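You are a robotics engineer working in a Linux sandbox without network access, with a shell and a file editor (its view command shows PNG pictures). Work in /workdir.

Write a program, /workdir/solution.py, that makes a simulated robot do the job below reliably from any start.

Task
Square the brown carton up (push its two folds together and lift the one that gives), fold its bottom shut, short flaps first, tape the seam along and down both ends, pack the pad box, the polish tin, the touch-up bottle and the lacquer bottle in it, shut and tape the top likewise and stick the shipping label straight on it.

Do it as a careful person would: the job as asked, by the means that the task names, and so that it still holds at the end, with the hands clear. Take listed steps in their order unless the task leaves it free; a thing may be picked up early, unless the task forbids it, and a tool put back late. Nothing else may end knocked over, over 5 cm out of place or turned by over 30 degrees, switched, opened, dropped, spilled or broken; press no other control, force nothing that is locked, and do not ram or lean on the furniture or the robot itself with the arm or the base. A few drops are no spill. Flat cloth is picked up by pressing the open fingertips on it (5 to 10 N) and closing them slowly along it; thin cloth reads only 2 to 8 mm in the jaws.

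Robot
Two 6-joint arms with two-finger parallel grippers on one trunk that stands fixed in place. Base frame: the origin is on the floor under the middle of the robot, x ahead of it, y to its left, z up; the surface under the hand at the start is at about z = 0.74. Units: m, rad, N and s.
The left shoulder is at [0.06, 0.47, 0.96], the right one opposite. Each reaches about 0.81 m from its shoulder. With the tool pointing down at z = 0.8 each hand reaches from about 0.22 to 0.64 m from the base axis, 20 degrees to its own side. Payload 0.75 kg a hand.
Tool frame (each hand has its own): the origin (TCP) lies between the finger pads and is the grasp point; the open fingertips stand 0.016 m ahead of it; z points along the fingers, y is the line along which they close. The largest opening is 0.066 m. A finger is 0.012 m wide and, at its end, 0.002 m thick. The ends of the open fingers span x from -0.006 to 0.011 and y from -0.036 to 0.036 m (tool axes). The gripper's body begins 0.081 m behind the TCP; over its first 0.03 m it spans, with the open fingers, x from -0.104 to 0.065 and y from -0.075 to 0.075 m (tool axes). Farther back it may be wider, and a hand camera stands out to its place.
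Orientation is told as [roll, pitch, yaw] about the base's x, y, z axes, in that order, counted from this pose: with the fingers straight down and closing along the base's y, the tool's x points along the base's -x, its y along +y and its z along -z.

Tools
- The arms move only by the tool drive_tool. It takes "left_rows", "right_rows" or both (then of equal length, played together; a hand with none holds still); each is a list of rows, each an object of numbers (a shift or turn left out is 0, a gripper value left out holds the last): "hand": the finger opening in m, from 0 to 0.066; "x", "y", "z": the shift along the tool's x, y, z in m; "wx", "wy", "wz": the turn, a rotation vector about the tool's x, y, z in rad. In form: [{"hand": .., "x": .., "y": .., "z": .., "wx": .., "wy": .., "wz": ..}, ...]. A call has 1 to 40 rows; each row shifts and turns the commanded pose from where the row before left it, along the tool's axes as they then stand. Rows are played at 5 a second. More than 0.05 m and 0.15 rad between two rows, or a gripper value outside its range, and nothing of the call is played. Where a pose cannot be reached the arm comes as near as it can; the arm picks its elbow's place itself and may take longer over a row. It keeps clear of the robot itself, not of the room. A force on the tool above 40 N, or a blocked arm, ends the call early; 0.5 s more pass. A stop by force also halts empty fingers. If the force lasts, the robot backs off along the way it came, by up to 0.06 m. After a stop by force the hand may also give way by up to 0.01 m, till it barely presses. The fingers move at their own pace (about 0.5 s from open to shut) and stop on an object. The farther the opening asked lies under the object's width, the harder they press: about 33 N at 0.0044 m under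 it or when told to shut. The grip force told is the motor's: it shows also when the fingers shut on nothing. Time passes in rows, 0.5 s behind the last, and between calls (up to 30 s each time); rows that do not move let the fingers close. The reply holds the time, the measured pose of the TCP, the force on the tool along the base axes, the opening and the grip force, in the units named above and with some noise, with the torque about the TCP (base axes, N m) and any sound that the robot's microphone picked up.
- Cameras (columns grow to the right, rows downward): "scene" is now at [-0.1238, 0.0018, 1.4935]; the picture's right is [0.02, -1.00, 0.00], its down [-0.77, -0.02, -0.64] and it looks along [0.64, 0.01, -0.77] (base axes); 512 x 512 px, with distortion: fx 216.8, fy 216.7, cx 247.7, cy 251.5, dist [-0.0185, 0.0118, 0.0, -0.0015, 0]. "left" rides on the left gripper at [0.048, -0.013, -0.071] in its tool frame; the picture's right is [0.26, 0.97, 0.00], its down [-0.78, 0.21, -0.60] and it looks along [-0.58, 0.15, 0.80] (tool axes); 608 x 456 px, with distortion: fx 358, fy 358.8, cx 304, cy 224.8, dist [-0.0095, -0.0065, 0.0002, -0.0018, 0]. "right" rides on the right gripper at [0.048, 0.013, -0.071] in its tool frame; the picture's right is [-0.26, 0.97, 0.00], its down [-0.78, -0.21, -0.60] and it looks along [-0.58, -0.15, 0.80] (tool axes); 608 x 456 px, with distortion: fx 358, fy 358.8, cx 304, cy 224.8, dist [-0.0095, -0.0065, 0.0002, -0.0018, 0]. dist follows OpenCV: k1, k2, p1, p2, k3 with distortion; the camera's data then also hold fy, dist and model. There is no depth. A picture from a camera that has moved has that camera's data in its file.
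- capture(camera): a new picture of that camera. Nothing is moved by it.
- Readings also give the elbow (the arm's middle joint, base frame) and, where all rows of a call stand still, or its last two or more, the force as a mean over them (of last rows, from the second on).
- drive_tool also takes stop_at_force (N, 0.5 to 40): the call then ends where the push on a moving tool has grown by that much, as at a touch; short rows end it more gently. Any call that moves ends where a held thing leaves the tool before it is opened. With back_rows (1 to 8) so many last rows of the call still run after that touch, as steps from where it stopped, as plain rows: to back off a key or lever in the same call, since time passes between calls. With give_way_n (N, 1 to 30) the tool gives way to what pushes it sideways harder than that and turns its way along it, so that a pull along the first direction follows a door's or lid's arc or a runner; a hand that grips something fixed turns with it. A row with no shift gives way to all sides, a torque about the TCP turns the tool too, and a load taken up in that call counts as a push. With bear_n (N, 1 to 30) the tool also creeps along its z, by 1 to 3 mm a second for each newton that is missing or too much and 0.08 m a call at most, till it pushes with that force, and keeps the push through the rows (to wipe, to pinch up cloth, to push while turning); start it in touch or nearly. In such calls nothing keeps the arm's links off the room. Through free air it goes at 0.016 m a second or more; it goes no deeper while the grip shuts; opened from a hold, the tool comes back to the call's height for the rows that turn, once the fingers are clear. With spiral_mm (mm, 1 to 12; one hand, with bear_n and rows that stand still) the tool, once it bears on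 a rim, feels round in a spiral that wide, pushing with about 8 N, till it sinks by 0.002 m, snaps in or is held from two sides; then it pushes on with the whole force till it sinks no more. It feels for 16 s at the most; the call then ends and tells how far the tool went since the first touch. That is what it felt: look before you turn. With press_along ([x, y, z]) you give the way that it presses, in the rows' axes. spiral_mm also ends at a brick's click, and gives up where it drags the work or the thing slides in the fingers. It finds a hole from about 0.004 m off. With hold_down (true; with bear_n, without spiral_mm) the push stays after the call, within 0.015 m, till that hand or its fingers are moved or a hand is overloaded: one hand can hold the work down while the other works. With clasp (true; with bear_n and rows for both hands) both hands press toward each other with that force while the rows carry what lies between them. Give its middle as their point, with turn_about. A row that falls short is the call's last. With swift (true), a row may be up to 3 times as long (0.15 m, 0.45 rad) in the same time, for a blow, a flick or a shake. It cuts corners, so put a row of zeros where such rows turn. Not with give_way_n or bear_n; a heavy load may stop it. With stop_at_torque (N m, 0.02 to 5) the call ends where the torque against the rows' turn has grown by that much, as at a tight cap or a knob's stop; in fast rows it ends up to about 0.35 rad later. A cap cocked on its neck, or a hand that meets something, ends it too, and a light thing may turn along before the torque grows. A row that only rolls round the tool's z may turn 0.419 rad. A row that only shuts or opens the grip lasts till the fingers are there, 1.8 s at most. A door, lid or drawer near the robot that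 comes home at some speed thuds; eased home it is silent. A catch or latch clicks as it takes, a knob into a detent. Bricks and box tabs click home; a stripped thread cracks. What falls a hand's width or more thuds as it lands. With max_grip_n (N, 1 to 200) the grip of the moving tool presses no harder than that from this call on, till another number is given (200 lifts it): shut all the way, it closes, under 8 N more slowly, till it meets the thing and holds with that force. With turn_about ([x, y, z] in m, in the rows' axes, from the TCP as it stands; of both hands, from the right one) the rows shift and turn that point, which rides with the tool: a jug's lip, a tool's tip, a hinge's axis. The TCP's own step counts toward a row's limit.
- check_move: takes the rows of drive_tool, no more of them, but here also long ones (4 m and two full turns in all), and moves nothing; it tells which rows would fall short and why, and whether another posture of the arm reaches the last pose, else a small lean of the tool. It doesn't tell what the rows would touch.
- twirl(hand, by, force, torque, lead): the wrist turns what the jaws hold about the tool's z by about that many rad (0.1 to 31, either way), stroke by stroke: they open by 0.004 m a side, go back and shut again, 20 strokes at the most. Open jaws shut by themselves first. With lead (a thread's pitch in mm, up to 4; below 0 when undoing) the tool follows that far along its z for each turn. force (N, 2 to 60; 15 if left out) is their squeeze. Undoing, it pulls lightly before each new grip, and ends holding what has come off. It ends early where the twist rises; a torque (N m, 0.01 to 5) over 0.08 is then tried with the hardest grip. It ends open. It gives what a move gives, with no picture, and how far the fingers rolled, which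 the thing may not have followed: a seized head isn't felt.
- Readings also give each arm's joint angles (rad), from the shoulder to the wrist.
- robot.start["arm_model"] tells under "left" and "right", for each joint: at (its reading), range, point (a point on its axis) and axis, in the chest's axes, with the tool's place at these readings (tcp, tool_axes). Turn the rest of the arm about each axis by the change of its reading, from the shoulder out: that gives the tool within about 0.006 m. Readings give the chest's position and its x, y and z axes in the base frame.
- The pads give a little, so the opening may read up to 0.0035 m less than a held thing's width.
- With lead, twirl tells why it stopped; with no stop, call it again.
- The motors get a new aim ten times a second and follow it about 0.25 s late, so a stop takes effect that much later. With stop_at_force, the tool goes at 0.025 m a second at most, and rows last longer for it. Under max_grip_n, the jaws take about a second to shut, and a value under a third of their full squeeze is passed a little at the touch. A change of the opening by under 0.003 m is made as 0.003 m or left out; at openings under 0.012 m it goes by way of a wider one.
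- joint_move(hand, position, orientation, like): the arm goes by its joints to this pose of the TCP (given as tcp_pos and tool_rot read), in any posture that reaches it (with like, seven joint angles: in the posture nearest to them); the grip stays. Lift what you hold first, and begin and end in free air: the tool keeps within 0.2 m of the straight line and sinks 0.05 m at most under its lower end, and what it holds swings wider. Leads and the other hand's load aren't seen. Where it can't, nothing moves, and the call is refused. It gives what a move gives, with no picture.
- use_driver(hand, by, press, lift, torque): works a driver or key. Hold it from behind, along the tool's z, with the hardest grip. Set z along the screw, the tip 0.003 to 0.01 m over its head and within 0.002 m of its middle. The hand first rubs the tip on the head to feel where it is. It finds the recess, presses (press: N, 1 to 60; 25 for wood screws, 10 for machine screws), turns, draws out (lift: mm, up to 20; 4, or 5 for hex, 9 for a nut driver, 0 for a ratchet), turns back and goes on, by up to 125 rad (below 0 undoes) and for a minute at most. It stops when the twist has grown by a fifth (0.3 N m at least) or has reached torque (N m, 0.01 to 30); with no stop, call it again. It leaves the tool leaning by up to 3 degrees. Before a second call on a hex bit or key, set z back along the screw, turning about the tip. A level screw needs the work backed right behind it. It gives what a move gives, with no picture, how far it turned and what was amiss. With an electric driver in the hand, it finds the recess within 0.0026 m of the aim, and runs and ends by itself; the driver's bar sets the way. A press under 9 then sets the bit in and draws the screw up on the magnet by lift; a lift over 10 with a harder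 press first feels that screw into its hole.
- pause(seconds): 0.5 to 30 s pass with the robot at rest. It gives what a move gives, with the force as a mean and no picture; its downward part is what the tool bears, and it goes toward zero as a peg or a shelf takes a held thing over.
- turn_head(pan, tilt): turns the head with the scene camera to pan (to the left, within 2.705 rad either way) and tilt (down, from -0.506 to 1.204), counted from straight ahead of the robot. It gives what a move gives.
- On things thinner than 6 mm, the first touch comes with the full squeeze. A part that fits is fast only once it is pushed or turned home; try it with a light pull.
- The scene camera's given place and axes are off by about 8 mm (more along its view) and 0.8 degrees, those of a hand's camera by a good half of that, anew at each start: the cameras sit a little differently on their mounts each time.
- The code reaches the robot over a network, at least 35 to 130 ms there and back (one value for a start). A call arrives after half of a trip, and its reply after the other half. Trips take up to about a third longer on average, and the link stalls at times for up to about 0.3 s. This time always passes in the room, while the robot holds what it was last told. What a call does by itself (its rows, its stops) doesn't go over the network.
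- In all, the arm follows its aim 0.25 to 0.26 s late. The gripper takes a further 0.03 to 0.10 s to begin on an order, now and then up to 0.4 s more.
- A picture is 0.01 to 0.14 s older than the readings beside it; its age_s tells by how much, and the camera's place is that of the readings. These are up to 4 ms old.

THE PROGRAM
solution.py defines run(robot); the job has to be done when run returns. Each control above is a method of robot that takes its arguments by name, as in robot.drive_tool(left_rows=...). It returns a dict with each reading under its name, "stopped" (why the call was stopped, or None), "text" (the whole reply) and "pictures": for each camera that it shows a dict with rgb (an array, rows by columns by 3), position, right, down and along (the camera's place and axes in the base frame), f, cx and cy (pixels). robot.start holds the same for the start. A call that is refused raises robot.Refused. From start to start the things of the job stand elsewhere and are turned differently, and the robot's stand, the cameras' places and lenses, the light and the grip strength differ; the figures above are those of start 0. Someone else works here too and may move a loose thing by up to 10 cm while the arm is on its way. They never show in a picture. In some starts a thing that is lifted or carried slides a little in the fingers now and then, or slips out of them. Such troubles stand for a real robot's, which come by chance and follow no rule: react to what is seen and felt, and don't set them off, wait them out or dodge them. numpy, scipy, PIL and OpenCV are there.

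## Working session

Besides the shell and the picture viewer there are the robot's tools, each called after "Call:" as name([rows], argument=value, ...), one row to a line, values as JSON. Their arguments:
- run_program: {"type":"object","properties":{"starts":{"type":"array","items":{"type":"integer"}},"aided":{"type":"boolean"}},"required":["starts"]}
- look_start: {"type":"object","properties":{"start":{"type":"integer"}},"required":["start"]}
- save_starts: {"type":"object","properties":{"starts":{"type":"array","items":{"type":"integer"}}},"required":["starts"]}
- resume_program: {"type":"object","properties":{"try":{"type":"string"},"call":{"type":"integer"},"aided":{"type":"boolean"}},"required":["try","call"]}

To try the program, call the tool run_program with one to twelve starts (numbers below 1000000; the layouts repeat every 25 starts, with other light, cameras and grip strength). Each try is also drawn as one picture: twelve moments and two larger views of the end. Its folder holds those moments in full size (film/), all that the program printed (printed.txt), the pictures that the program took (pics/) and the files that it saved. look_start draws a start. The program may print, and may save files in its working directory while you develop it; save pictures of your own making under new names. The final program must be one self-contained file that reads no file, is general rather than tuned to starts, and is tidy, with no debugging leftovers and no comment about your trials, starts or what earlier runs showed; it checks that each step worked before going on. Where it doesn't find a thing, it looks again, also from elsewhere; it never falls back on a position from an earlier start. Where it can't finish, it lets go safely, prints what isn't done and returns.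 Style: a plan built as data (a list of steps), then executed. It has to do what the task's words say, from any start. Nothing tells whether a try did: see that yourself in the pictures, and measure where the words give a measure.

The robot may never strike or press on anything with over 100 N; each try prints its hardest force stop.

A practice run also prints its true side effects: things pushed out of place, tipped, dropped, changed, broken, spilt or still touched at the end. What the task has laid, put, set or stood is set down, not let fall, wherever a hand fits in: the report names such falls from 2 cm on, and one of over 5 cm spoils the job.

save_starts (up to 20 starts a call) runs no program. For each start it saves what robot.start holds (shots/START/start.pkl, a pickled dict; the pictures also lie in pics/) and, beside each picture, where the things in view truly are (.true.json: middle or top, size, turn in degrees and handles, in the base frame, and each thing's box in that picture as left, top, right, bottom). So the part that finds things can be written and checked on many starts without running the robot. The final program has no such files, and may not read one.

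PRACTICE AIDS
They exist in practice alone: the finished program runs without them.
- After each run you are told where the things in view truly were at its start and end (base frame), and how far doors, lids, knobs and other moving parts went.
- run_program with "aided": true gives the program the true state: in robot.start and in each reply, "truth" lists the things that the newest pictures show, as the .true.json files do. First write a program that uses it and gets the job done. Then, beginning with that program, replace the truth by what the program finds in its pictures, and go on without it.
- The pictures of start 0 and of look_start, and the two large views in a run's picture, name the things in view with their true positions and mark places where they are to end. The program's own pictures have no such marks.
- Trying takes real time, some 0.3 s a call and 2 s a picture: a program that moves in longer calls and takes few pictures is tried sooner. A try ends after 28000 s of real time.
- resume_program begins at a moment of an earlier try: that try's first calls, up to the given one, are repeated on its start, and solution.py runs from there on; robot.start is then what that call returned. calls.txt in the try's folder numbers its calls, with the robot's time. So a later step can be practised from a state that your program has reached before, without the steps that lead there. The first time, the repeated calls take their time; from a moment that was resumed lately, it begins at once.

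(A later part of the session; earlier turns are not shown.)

```bash
cd /workdir && wc -l src/*.py
```

```text
  272 src/a_base.py
  295 src/b_drive.py
  352 src/c_see.py
  283 src/c_things.py
  140 src/d_flat.py
  175 src/e_box.py
  155 src/f_tape.py
  187 src/g_goods.py
  105 src/h_label.py
   83 src/i_plan.py
 2047 total
```

```bash
cd /workdir && cat src/a_base.py src/b_drive.py
```

```text
"""Makes up a flat carton, tapes it, packs it and labels it, with two arms and three cameras.

Lengths are in metres and forces in newtons. Joint angles are in radians, all other angles in degrees.
"""
import itertools
import math
from collections import namedtuple

import cv2
import numpy as np
from scipy.optimize import least_squares
from scipy.spatial.transform import Rotation

SIDES = ('left', 'right')
OTHER = {'left': 'right', 'right': 'left'}
INWARD = {'left': -1.0, 'right': 1.0}       # the way along y from each arm to the robot's middle
TABLE, DECK = 0.74, 0.83                    # the heights of the table and of the robot's deck
WIDE = 0.066                                # the fingers' largest opening
ZERO = np.zeros(3)
UP = np.array([0.0, 0.0, 1.0])


class Failure(Exception):
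    """A step did not do what it was meant to."""


class Stopped(Failure):
    """The robot ended a move early."""


def require(condition, complaint):
    if not condition:
        raise Failure(complaint)


# ---------------------------------------------------------------- geometry

def vec(*values):
    return np.array(values, float)


def norm(v):
    return float(np.linalg.norm(v))


def unit(v):
    return np.asarray(v, float) / norm(v)


def sin(degrees):
    return math.sin(math.radians(degrees))


def cos(degrees):
    return math.cos(math.radians(degrees))


def heading(azimuth):
    return vec(cos(azimuth), sin(azimuth), 0)


def azimuth_of(v):
    return math.degrees(math.atan2(v[1], v[0]))


def wrap(degrees, period=360):
    return (degrees + period / 2) % period - period / 2


def rot_y(radians):
    c, s = math.cos(radians), math.sin(radians)
    return np.array([[c, 0, s], [0, 1, 0], [-s, 0, c]])


def rot_z(radians):
    c, s = math.cos(radians), math.sin(radians)
    return np.array([[c, -s, 0], [s, c, 0], [0, 0, 1]])


def yawed(degrees):
    return rot_z(math.radians(degrees))


def turn(rotation_vector):
    return cv2.Rodrigues(np.asarray(rotation_vector, float))[0]


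def turn_about(axis, degrees):
    return turn(unit(axis) * math.radians(degrees))


def turn_between(first, second):
    """The rotation vector from one set of axes to another, in the first."""
    return Rotation.from_matrix(first.T @ second).as_rotvec()


def axes_from(z, x):
    z = unit(z)
    x = unit(x - z * np.dot(x, z))
    return np.c_[x, np.cross(z, x), z]


def leaning(toward, lean):
    """Tool axes with the fingers down and pointing `lean` degrees toward a level direction.

    The bulky side of the hand (its -x) faces that direction too.
    """
    return axes_from(toward * sin(lean) - UP * cos(lean), -toward * cos(lean) - UP * sin(lean))


class Frame(namedtuple('Frame', 'p R')):
    """A place and three axes."""

    def at(self, *local):
        return self.p + self.R @ vec(*local)

    def place(self, points):
        return self.p + np.asarray(points, float) @ self.R.T

    def local(self, points):
        return (np.asarray(points, float) - self.p) @ self.R

    def __mul__(self, other):
        return Frame(self.place(other.p), self.R @ other.R)

    @property
    def inverse(self):
        return Frame(self.local(ZERO), self.R.T)

    @property
    def yaw(self):
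        return azimuth_of(self.R[:, 0])


def level(x, y, z, yaw):
    return Frame(vec(x, y, z), yawed(yaw))


Block = namedtuple('Block', 'frame half')


def block(frame, xs, ys, zs):
    """The block that spans these ranges along a frame's axes."""
    span = np.array([xs, ys, zs], float)
    return Block(Frame(frame.place(span.mean(1)), frame.R), np.abs(span[:, 1] - span[:, 0]) / 2)


# ---------------------------------------------------------------- the arms' build

BASE = Frame(ZERO, np.eye(3))
HAND_DOWN = np.diag([-1.0, 1.0, -1.0])
SHOULDER = {'left': vec(0.06, 0.47, 0.96), 'right': vec(0.06, -0.47, 0.96)}
UPPER_ARM, ELBOW_OFFSET, FOREARM, HAND = math.hypot(0.3, 0.06), math.atan2(0.06, 0.3), 0.3, 0.1997
JOINT_LOW = vec(-3.054, -1.815, 0.3, -3.054, -1.8326, -3.054)     # the elbow is kept a little bent
JOINT_HIGH = vec(3.054, 1.2217, 3.1067, 3.054, 2.199, 3.054)
TIP = 0.016                                                     # the fingertips, ahead of the TCP
TIP_BACK, TIP_MIDDLE, TIP_FRONT = -0.005, 0.001, 0.008          # and their span along the tool's x

# How far a joint stays behind its aim: by friction, under the arm's weight, and under a torque.
FRICTION = vec(0.0022, 0.003, 0.006, 0.0035, 0.004, 0.0025)
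FRICTION_BY_LOAD = vec(0, 0.0017, 0, 0, 0, 0)
SAG = vec(0, 0.0031, 0.0026, 0.011, 0, 0)
STIFFNESS = vec(70, 420, 360, 60, 70, 12)

Posture = namedtuple('Posture', 'tool elbow wrist pivots axes')


def posture(side, q):
    sign, shoulder = INWARD[side], SHOULDER[side]
    base = rot_z(sign * q[0])
    elbow = shoulder + base @ rot_y(q[1] + ELBOW_OFFSET)[:, 2] * UPPER_ARM
    forearm = base @ rot_y(q[1] + q[2]) @ rot_z(sign * q[3])
    wrist = elbow + forearm[:, 2] * FOREARM
    R = forearm @ rot_y(q[4]) @ rot_z(sign * q[5])
    axes = np.array([sign * UP, base[:, 1], base[:, 1], sign * forearm[:, 2], forearm[:, 1], sign * R[:, 2]])
    pivots = np.array([shoulder, shoulder, elbow, wrist, wrist, wrist])
    return Posture(Frame(wrist + R[:, 2] * HAND, R), elbow, wrist, pivots, axes)


def joint_choices(side, tool):
    """The joint angles that put the tool there: with the wrist bent either way, or none if it is too far."""
    sign = INWARD[side]
    reach = tool.p - tool.R[:, 2] * HAND - SHOULDER[side]
    bend = (reach @ reach - UPPER_ARM ** 2 - FOREARM ** 2) / (2 * UPPER_ARM * FOREARM)
    if abs(bend) > 1:
        return []
    bend = math.acos(bend)
    swing = math.atan2(reach[1], reach[0])
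    slope = math.atan2(math.hypot(*reach[:2]), reach[2])
    slope -= math.atan2(FOREARM * math.sin(bend), UPPER_ARM + FOREARM * math.cos(bend))
    M = (rot_z(swing) @ rot_y(slope + bend)).T @ tool.R
    arm = sign * swing, slope - ELBOW_OFFSET, bend + ELBOW_OFFSET
    return [vec(*arm, sign * math.atan2(way * M[1, 2], way * M[0, 2]), way * math.acos(np.clip(M[2, 2], -1, 1)),
                sign * math.atan2(way * M[2, 1], -way * M[2, 0])) for way in (1, -1)]


def joints_near(side, tool, q):
    return min(joint_choices(side, tool), key=lambda choice: np.abs(choice - q).max(), default=None)


def leeway(q):
    """How far the joints are from their ends; below zero where they cannot be set so."""
    return -1.0 if q is None else float(min((q - JOINT_LOW).min(), (JOINT_HIGH - q).min()))


def trace(side, tools, q):
    """The joint angles for a run of tool poses, going on from q; None where the arm cannot follow."""
    track = []
    for tool in tools:
        before, q = q, joints_near(side, tool, q)
        if leeway(q) <= 0 or np.abs(q - before).max() > 1.2:
            return None
        track.append(q)
    return track


def best_start(side, tools):
    """The joint angles to begin a run of tool poses with, and the least leeway that the run then has."""
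    best, best_score, best_leeway = None, -math.inf, -1.0
    for q in joint_choices(side, tools[0]):
        track = trace(side, tools, q)
        if track:
            least = min(map(leeway, track))
            score = min(least, 0.25) - 0.02 * abs(q[3])
            if score > best_score:
                best, best_score, best_leeway = q, score, least
    return best, best_leeway


def joint_torques(arm_posture, point, force):
    return (np.cross(point - arm_posture.pivots, force) * arm_posture.axes).sum(1)


def weight_torques(arm_posture):
    tool, elbow, wrist, pivots, _ = arm_posture
    links = ((0.8, pivots[0] + (elbow - pivots[0]) * 0.68), (0.32, elbow + (wrist - elbow) * 0.35),
             (0.41, elbow + (wrist - elbow) * 0.8), (0.12, tool.at(0, 0, -0.155)), (0.6, tool.at(-0.015, 0, -0.095)))
    return sum(joint_torques(arm_posture, middle, -9.81 * mass * UP) * (np.arange(6) <= last)
               for last, (mass, middle) in enumerate(links, 1))


def hand_balls(opening):
    """Balls (x, y, z, radius, in tool axes) that fill out the fingers, the gripper and its cameras."""
    finger = ((0.001, 0.002, 0.008, 0.008), (0.003, 0.005, -0.01, 0.012),
              (0.003, 0.01, -0.035, 0.018), (-0.002, 0.014, -0.065, 0.026))
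    balls = [(x, way * (opening / 2 + y), z, radius) for way in (-1, 1) for x, y, z, radius in finger]
    balls += [(0, y, -0.099, 0.026) for y in (-0.056, -0.019, 0.019, 0.056)]
    balls += [(0.046, 0, -0.08, 0.026), (-0.08, 0, -0.106, 0.033), (-0.045, 0, -0.135, 0.03),
              (0, 0, -0.135, 0.04), (0, 0, -0.17, 0.038), (0, 0, -0.2, 0.042)]
    return np.array(balls)


def arm_balls(side, q, on_hand):
    """The balls of a whole arm in the base frame; `on_hand` are those that ride with the tool."""
    tool, elbow, wrist, _, _ = posture(side, q)
    shares = np.linspace(0.16, 1, 6)[:, None]
    links = np.r_[wrist + (elbow - wrist) * shares, elbow + (SHOULDER[side] - elbow) * shares[:3]]
    return np.r_[np.c_[tool.place(on_hand[:, :3]), on_hand[:, 3]], np.c_[links, np.full(len(links), 0.045)]]


def gaps_to_blocks(balls, blocks):
    """For each block, how far the nearest ball is from it."""
    middles, axes, halves = (np.array(part) for part in zip(*((b.frame.p, b.frame.R, b.half) for b in blocks)))
    over = np.abs((balls[None, :, :3] - middles[:, None]) @ axes) - halves[:, None]
    return (np.linalg.norm(np.maximum(over, 0), axis=2) + np.minimum(over.max(2), 0) - balls[:, 3]).min(1)


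def gap_between(first, second):
    apart = np.linalg.norm(first[:, None, :3] - second[None, :, :3], axis=2)
    return (apart - first[:, None, 3] - second[None, :, 3]).min()


# ---------------------------------------------------------------- moving the arms

# Where the tool is to be, how its fingers stand (None: as they are) and what it is to push with.
Way = namedtuple('Way', 'p R opening force', defaults=(None, ZERO))

# What a hand holds: the balls that fill it out, its mass and middle, and the point that it works with.
Load = namedtuple('Load', 'balls mass middle point', defaults=(0.0, ZERO, ZERO))
EMPTY = Load(np.zeros((0, 4)))

FIXTURES = [block(BASE, (0, 2), (-2, 2), (TABLE - 0.1, TABLE)),         # the table
            block(BASE, (-0.4, 0.19), (-0.62, 0.62), (0.79, DECK)),     # the robot's deck
            block(BASE, (-0.1, 0.16), (0.37, 0.57), (DECK, 0.92)),      # the arms' feet
            block(BASE, (-0.1, 0.16), (-0.57, -0.37), (DECK, 0.92)),
            block(BASE, (-0.3, -0.06), (-0.08, 0.08), (DECK, 1.6))]     # the head's post
CLEARANCE = 0.025


def fingertips_at(point, R, corner=TIP_MIDDLE, opening=None, force=ZERO):
    return Way(point - R @ vec(corner, 0, TIP), R, opening, force)


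def raised(way, height):
    return way._replace(p=way.p + UP * height)


def rows_between(first, second, step):
    """How many rows the move from one way to another takes."""
    return max(norm(second.p - first.p) / step, norm(turn_between(first.R, second.R)) / min(0.12, 8 * step))


def ways_through(side, pose, keys):
    return [pose(side, *key) for a, b in zip(keys, keys[1:]) for key in np.linspace(a, b, 13)]


class Arm:
    """One arm: where it is meant to be, and the aim that gets its soft, misread joints there."""

    def __init__(self, side, reply):
        self.side = side
        self.offset = np.zeros(6)       # true joint angles less those read
        self.load = EMPTY
        self.opening = WIDE
        self.restart(reply)

    def restart(self, reply):
        """Takes the arm as it stands; its aim is no longer known exactly."""
        self.aim = self.read_tool(reply)
        self.q = self.true_joints(reply)
        self.slack = np.zeros(6)        # which way each joint last moved
        self.trim = np.zeros(6)
        self.force = ZERO
        self.aim_known = False

    def read_tool(self, reply):
        R = Rotation.from_euler('xyz', reply[self.side + '_tool_rot']).as_matrix() @ HAND_DOWN
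        return Frame(vec(*reply[self.side + '_tcp_pos']), R)

    def read_joints(self, reply):
        rough = np.delete(vec(*reply[self.side + '_joint angles']), 2)
        fine = joints_near(self.side, self.read_tool(reply), rough)
        return fine if fine is not None and np.abs(fine - rough).max() < 0.05 else rough

    def true_joints(self, reply):
        return self.read_joints(reply) + self.offset

    @property
    def way(self):
        return Way(*posture(self.side, self.q).tool)

    def balls(self, q=None, opening=None):
        on_hand = np.r_[hand_balls(self.opening if opening is None else opening), self.load.balls]
        return arm_balls(self.side, self.q if q is None else q, on_hand)

    def advance(self, q, force):
        """Goes on to the next joint angles and returns the aim for them."""
        now = posture(self.side, q)
        weight = weight_torques(now)
        friction = FRICTION + FRICTION_BY_LOAD * np.abs(weight)
        self.slack = np.clip(self.slack + 2 * (q - self.q) / friction, -1, 1)
        self.q, self.force = q, force
        torque = joint_torques(now, now.tool.place(self.load.point), force)
        torque += joint_torques(now, now.tool.place(self.load.middle), 9.81 * self.load.mass * UP)
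        lead = self.slack * friction - SAG * weight + torque / STIFFNESS + self.trim
        self.aim = posture(self.side, q - self.offset + lead).tool
        return self.aim


class Body:
    """Both arms, moved in true coordinates and round the things on the table."""

    def __init__(self, robot):
        self.robot = robot
        self.reply = robot.start
        self.arms = {side: Arm(side, self.reply) for side in SIDES}
        self.things = {}                # name: the blocks that it takes up
        self.sounds = []
        self.random = np.random.default_rng(0)

    # readings

    def tool(self, side):
        return posture(side, self.arms[side].true_joints(self.reply)).tool

    def miss(self, side):
        """From where the tool is meant to be to where it is."""
        return self.tool(side).p - self.arms[side].way.p

    def opening(self, side):
        return self.reply[side + '_opening']

    def take(self, reply):
        self.reply = reply
        for line in reply['text'].splitlines():
            if line.startswith('heard:'):
                self.sounds += [sound.strip() for sound in line[6:].split(',')]
        if reply['stopped'] or 'out of reach' in reply['text']:
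            for arm in self.arms.values():
                arm.restart(reply)
            raise Stopped(reply['stopped'] or 'a hand fell short')

    # moves that are given row by row

    def play(self, tracks, **options):
        """Plays, for each side, a list of (joint angles, opening, force)."""
        length = max(len(track) for track in tracks.values())
        rows = {side: [] for side in tracks}
        for i in range(length):
            steps = {}
            for side, track in tracks.items():
                arm, (q, opening, force) = self.arms[side], track[min(i, len(track) - 1)]
                before = arm.aim
                after = arm.advance(q, force)
                steps[side] = before.R, after.p - before.p, turn_between(before.R, after.R), opening
            parts = 1 + int(max(max(norm(shift) / 0.048, norm(spin) / 0.145) for _, shift, spin, _ in steps.values()))
            for side, (R, shift, spin, opening) in steps.items():
                for part in range(parts):
                    values = np.r_[shift @ R @ turn(spin * part / parts), spin] / parts
                    rows[side].append(dict(zip(('x', 'y', 'z', 'wx', 'wy', 'wz'), values.tolist())))
                    if opening is not None:
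                        rows[side][-1]['hand'] = self.arms[side].opening = float(opening)
        for first in range(0, len(rows[side]), 40):
            self.take(self.robot.drive_tool(**{s + '_rows': r[first:first + 40] for s, r in rows.items()}, **options))

    def follow(self, ways, **options):
        """Plays, for each side, a list of ways, one a row."""
        tracks = {}
        for side, track in ways.items():
            joints = trace(side, track, self.arms[side].q)
            require(joints, f'the {side} hand cannot reach')
            tracks[side] = [(q, way.opening, way.force) for q, way in zip(joints, track)]
        self.play(tracks, **options)

    def sweep(self, sides, pose, keys, step=0.008):
        """Moves through `pose(side, *key)` as its numbers run evenly from key to key."""
        keys = [vec(*key) for key in keys]
        between, joints = [], {side: [self.arms[side].q] for side in sides}
        for first, last in zip(keys, keys[1:]):
            count = 1
            for side in sides:
                ways = [pose(side, *key) for key in np.linspace(first, last, 13)]
                joints[side] = trace(side, ways, joints[side][-1])
                require(joints[side], f'the {side} hand cannot reach')
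                count = max(count, sum(rows_between(a, b, step) for a, b in zip(ways, ways[1:])),
                            norm(ways[-1].force - ways[0].force) / 2.5,
                            12 * np.abs(np.diff(joints[side], axis=0)).max() / 0.2)
            between += list(np.linspace(first, last, math.ceil(count - 0.01) + 1)[1:])
        self.follow({side: [pose(side, *key) for key in between] for side in sides})

    def glide(self, goals, step=0.02, **options):
        """Moves each side's tool in a straight line to its way."""
        starts = {side: self.arms[side].way._replace(force=self.arms[side].force) for side in goals}
        count = max(max(rows_between(starts[s], goals[s], step), norm(goals[s].force - starts[s].force) / 4, 1)
                    for s in goals)
        shares = np.linspace(0, 1, math.ceil(count - 0.01) + 1)[1:]
        self.follow({side: [Way(a.p + (b.p - a.p) * k, a.R @ turn(turn_between(a.R, b.R) * k), b.opening,
                                a.force + (b.force - a.force) * k) for k in shares]
                     for side, a, b in ((s, starts[s], goals[s]) for s in goals)}, **options)

    def shift(self, side, by, step=0.02):
        way = self.arms[side].way
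        self.glide({side: way._replace(p=way.p + by)}, step)

    def grip(self, side, opening, **options):
        arm = self.arms[side]
        self.play({side: [(arm.q, opening, arm.force)] * 4}, **options)

    def wait(self, seconds):
        self.take(self.robot.pause(seconds=seconds))

    def settle(self, *sides):
        """Works off what the joints still lack; for hands in free air."""
        for _ in range(3):
            tracks = {}
            for side in sides:
                arm = self.arms[side]
                lack = arm.q - arm.true_joints(self.reply)
                if norm(self.miss(side)) > 0.0012 or np.abs(lack).max() > 0.012:
                    slack = np.where(np.abs(lack) > 0.002, np.sign(lack), arm.slack)
                    arm.trim = np.clip(arm.trim + lack * (slack * arm.slack > 0), -0.02, 0.02)
                    arm.slack = slack
                    tracks[side] = [(arm.q, None, arm.force)] * 2
            if not tracks:
                return
            self.play(tracks)

    # moves through free air

    def blocks(self, ignore=()):
        return FIXTURES + [b for name, blocks in self.things.items() if name not in ignore for b in blocks]

    def room(self, side, q, opening=None, ignore=()):
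        """The gaps from an arm, set so, to all blocks and to the other arm."""
        balls = self.arms[side].balls(q, opening)
        return np.r_[gaps_to_blocks(balls, self.blocks(ignore)), gap_between(balls, self.arms[OTHER[side]].balls())]

    def route(self, side, goal, opening):
        """Joint angles to pass through on a free way to `goal`."""
        start = self.arms[side].q
        ends = [(self.room(side, q, opening), posture(side, q).tool.p) for q in (start, goal)]

        def is_free(a, b):
            for q in np.linspace(a, b, 3 + int(np.abs(b - a).max() / 0.04))[1:-1]:
                place = posture(side, q).tool.p
                needed = np.minimum(*(gaps + 0.15 * norm(place - end) for gaps, end in ends)) - 0.004
                if (self.room(side, q, opening) < np.minimum(needed, CLEARANCE)).any():
                    return False
            return True

        def nearby(q, spread):
            tool = posture(side, q).tool
            moved = tool.p + UP * self.random.uniform(0, 0.2) - tool.R[:, 2] * self.random.uniform(0, 0.06)
            found = joints_near(side, Frame(moved + self.random.normal(0, spread, 3), tool.R), q)
            usable = leeway(found) > 0.03 and np.abs(found - q).max() < 1.5
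            return found if usable else np.clip(q + self.random.normal(0, 4 * spread, 6), JOINT_LOW, JOINT_HIGH)

        if is_free(start, goal):
            return [goal]
        for spread in np.linspace(0.005, 0.15, 400):
            path = [start, nearby(start, spread), nearby((start + goal) / 2, spread), nearby(goal, spread), goal]
            if all(is_free(a, b) for a, b in zip(path, path[1:])):
                for i in (2, 1, 1):
                    if i + 1 < len(path) and is_free(path[i - 1], path[i + 1]):
                        del path[i]
                return path[1:]
        raise Failure(f'no free way for the {side} arm')

    def anchor(self, side):
        """Gives the arm an aim in absolute terms, so that rows count from a known pose again."""
        arm = self.arms[side]
        arm.trim = np.zeros(6)
        aim = arm.advance(arm.q, ZERO)
        orientation = Rotation.from_matrix(aim.R @ HAND_DOWN).as_euler('xyz')
        self.take(self.robot.joint_move(hand=side, position=aim.p.tolist(), orientation=orientation.tolist(),
                                        like=np.insert(arm.q - arm.offset, 2, 0).tolist()))
        arm.aim_known = True

    def track_to(self, side, ways, step):
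        arm, way = self.arms[side], ways[0]
        goal, _ = best_start(side, ways)
        require(goal is not None, f'the {side} hand cannot reach')
        path = [arm.q] + self.route(side, goal, max(arm.opening, way.opening or 0))
        track = []
        for a, b in zip(path, path[1:]):
            tools = [posture(side, q).tool for q in np.linspace(a, b, 11)]
            count = max(10 * max(rows_between(u, v, step) for u, v in zip(tools, tools[1:])), np.abs(b - a).max() / 0.15)
            track += [(q, way.opening, ZERO) for q in np.linspace(a, b, 2 + int(count))[1:]]
        return track

    def travel(self, goals, step=0.035):
        """Takes each side's tool through free air to the first of its ways, in a posture that suits them all."""
        for side in goals:
            if not self.arms[side].aim_known:
                self.anchor(side)
            self.arms[side].trim = np.zeros(6)
        tracks = {side: self.track_to(side, ways, step) for side, ways in goals.items()}
        if len(tracks) == 2:
            pairs = ([self.arms[s].balls(t[min(i, len(t) - 1)][0], WIDE) for s, t in tracks.items()]
                     for i in range(max(map(len, tracks.values()))))
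            gaps = [gap_between(*pair) for pair in pairs]
            if min(gaps) < min(CLEARANCE, gaps[0] - 0.004, gaps[-1] - 0.004):
                for side, ways in goals.items():
                    self.travel({side: ways}, step)
                return
        self.play(tracks)

    def approach(self, sides, pose, *runs):
        """Travels to where these runs of keys begin."""
        keys = [key for run in runs for key in run]
        self.travel({side: ways_through(side, pose, keys) for side in sides})

    def rest(self, *sides):
        """Takes hands up and to their own side, out of the other's and the head's way."""
        self.travel({side: [Way(vec(0.3, -0.42 * INWARD[side], 1.06), HAND_DOWN)] for side in sides})
```

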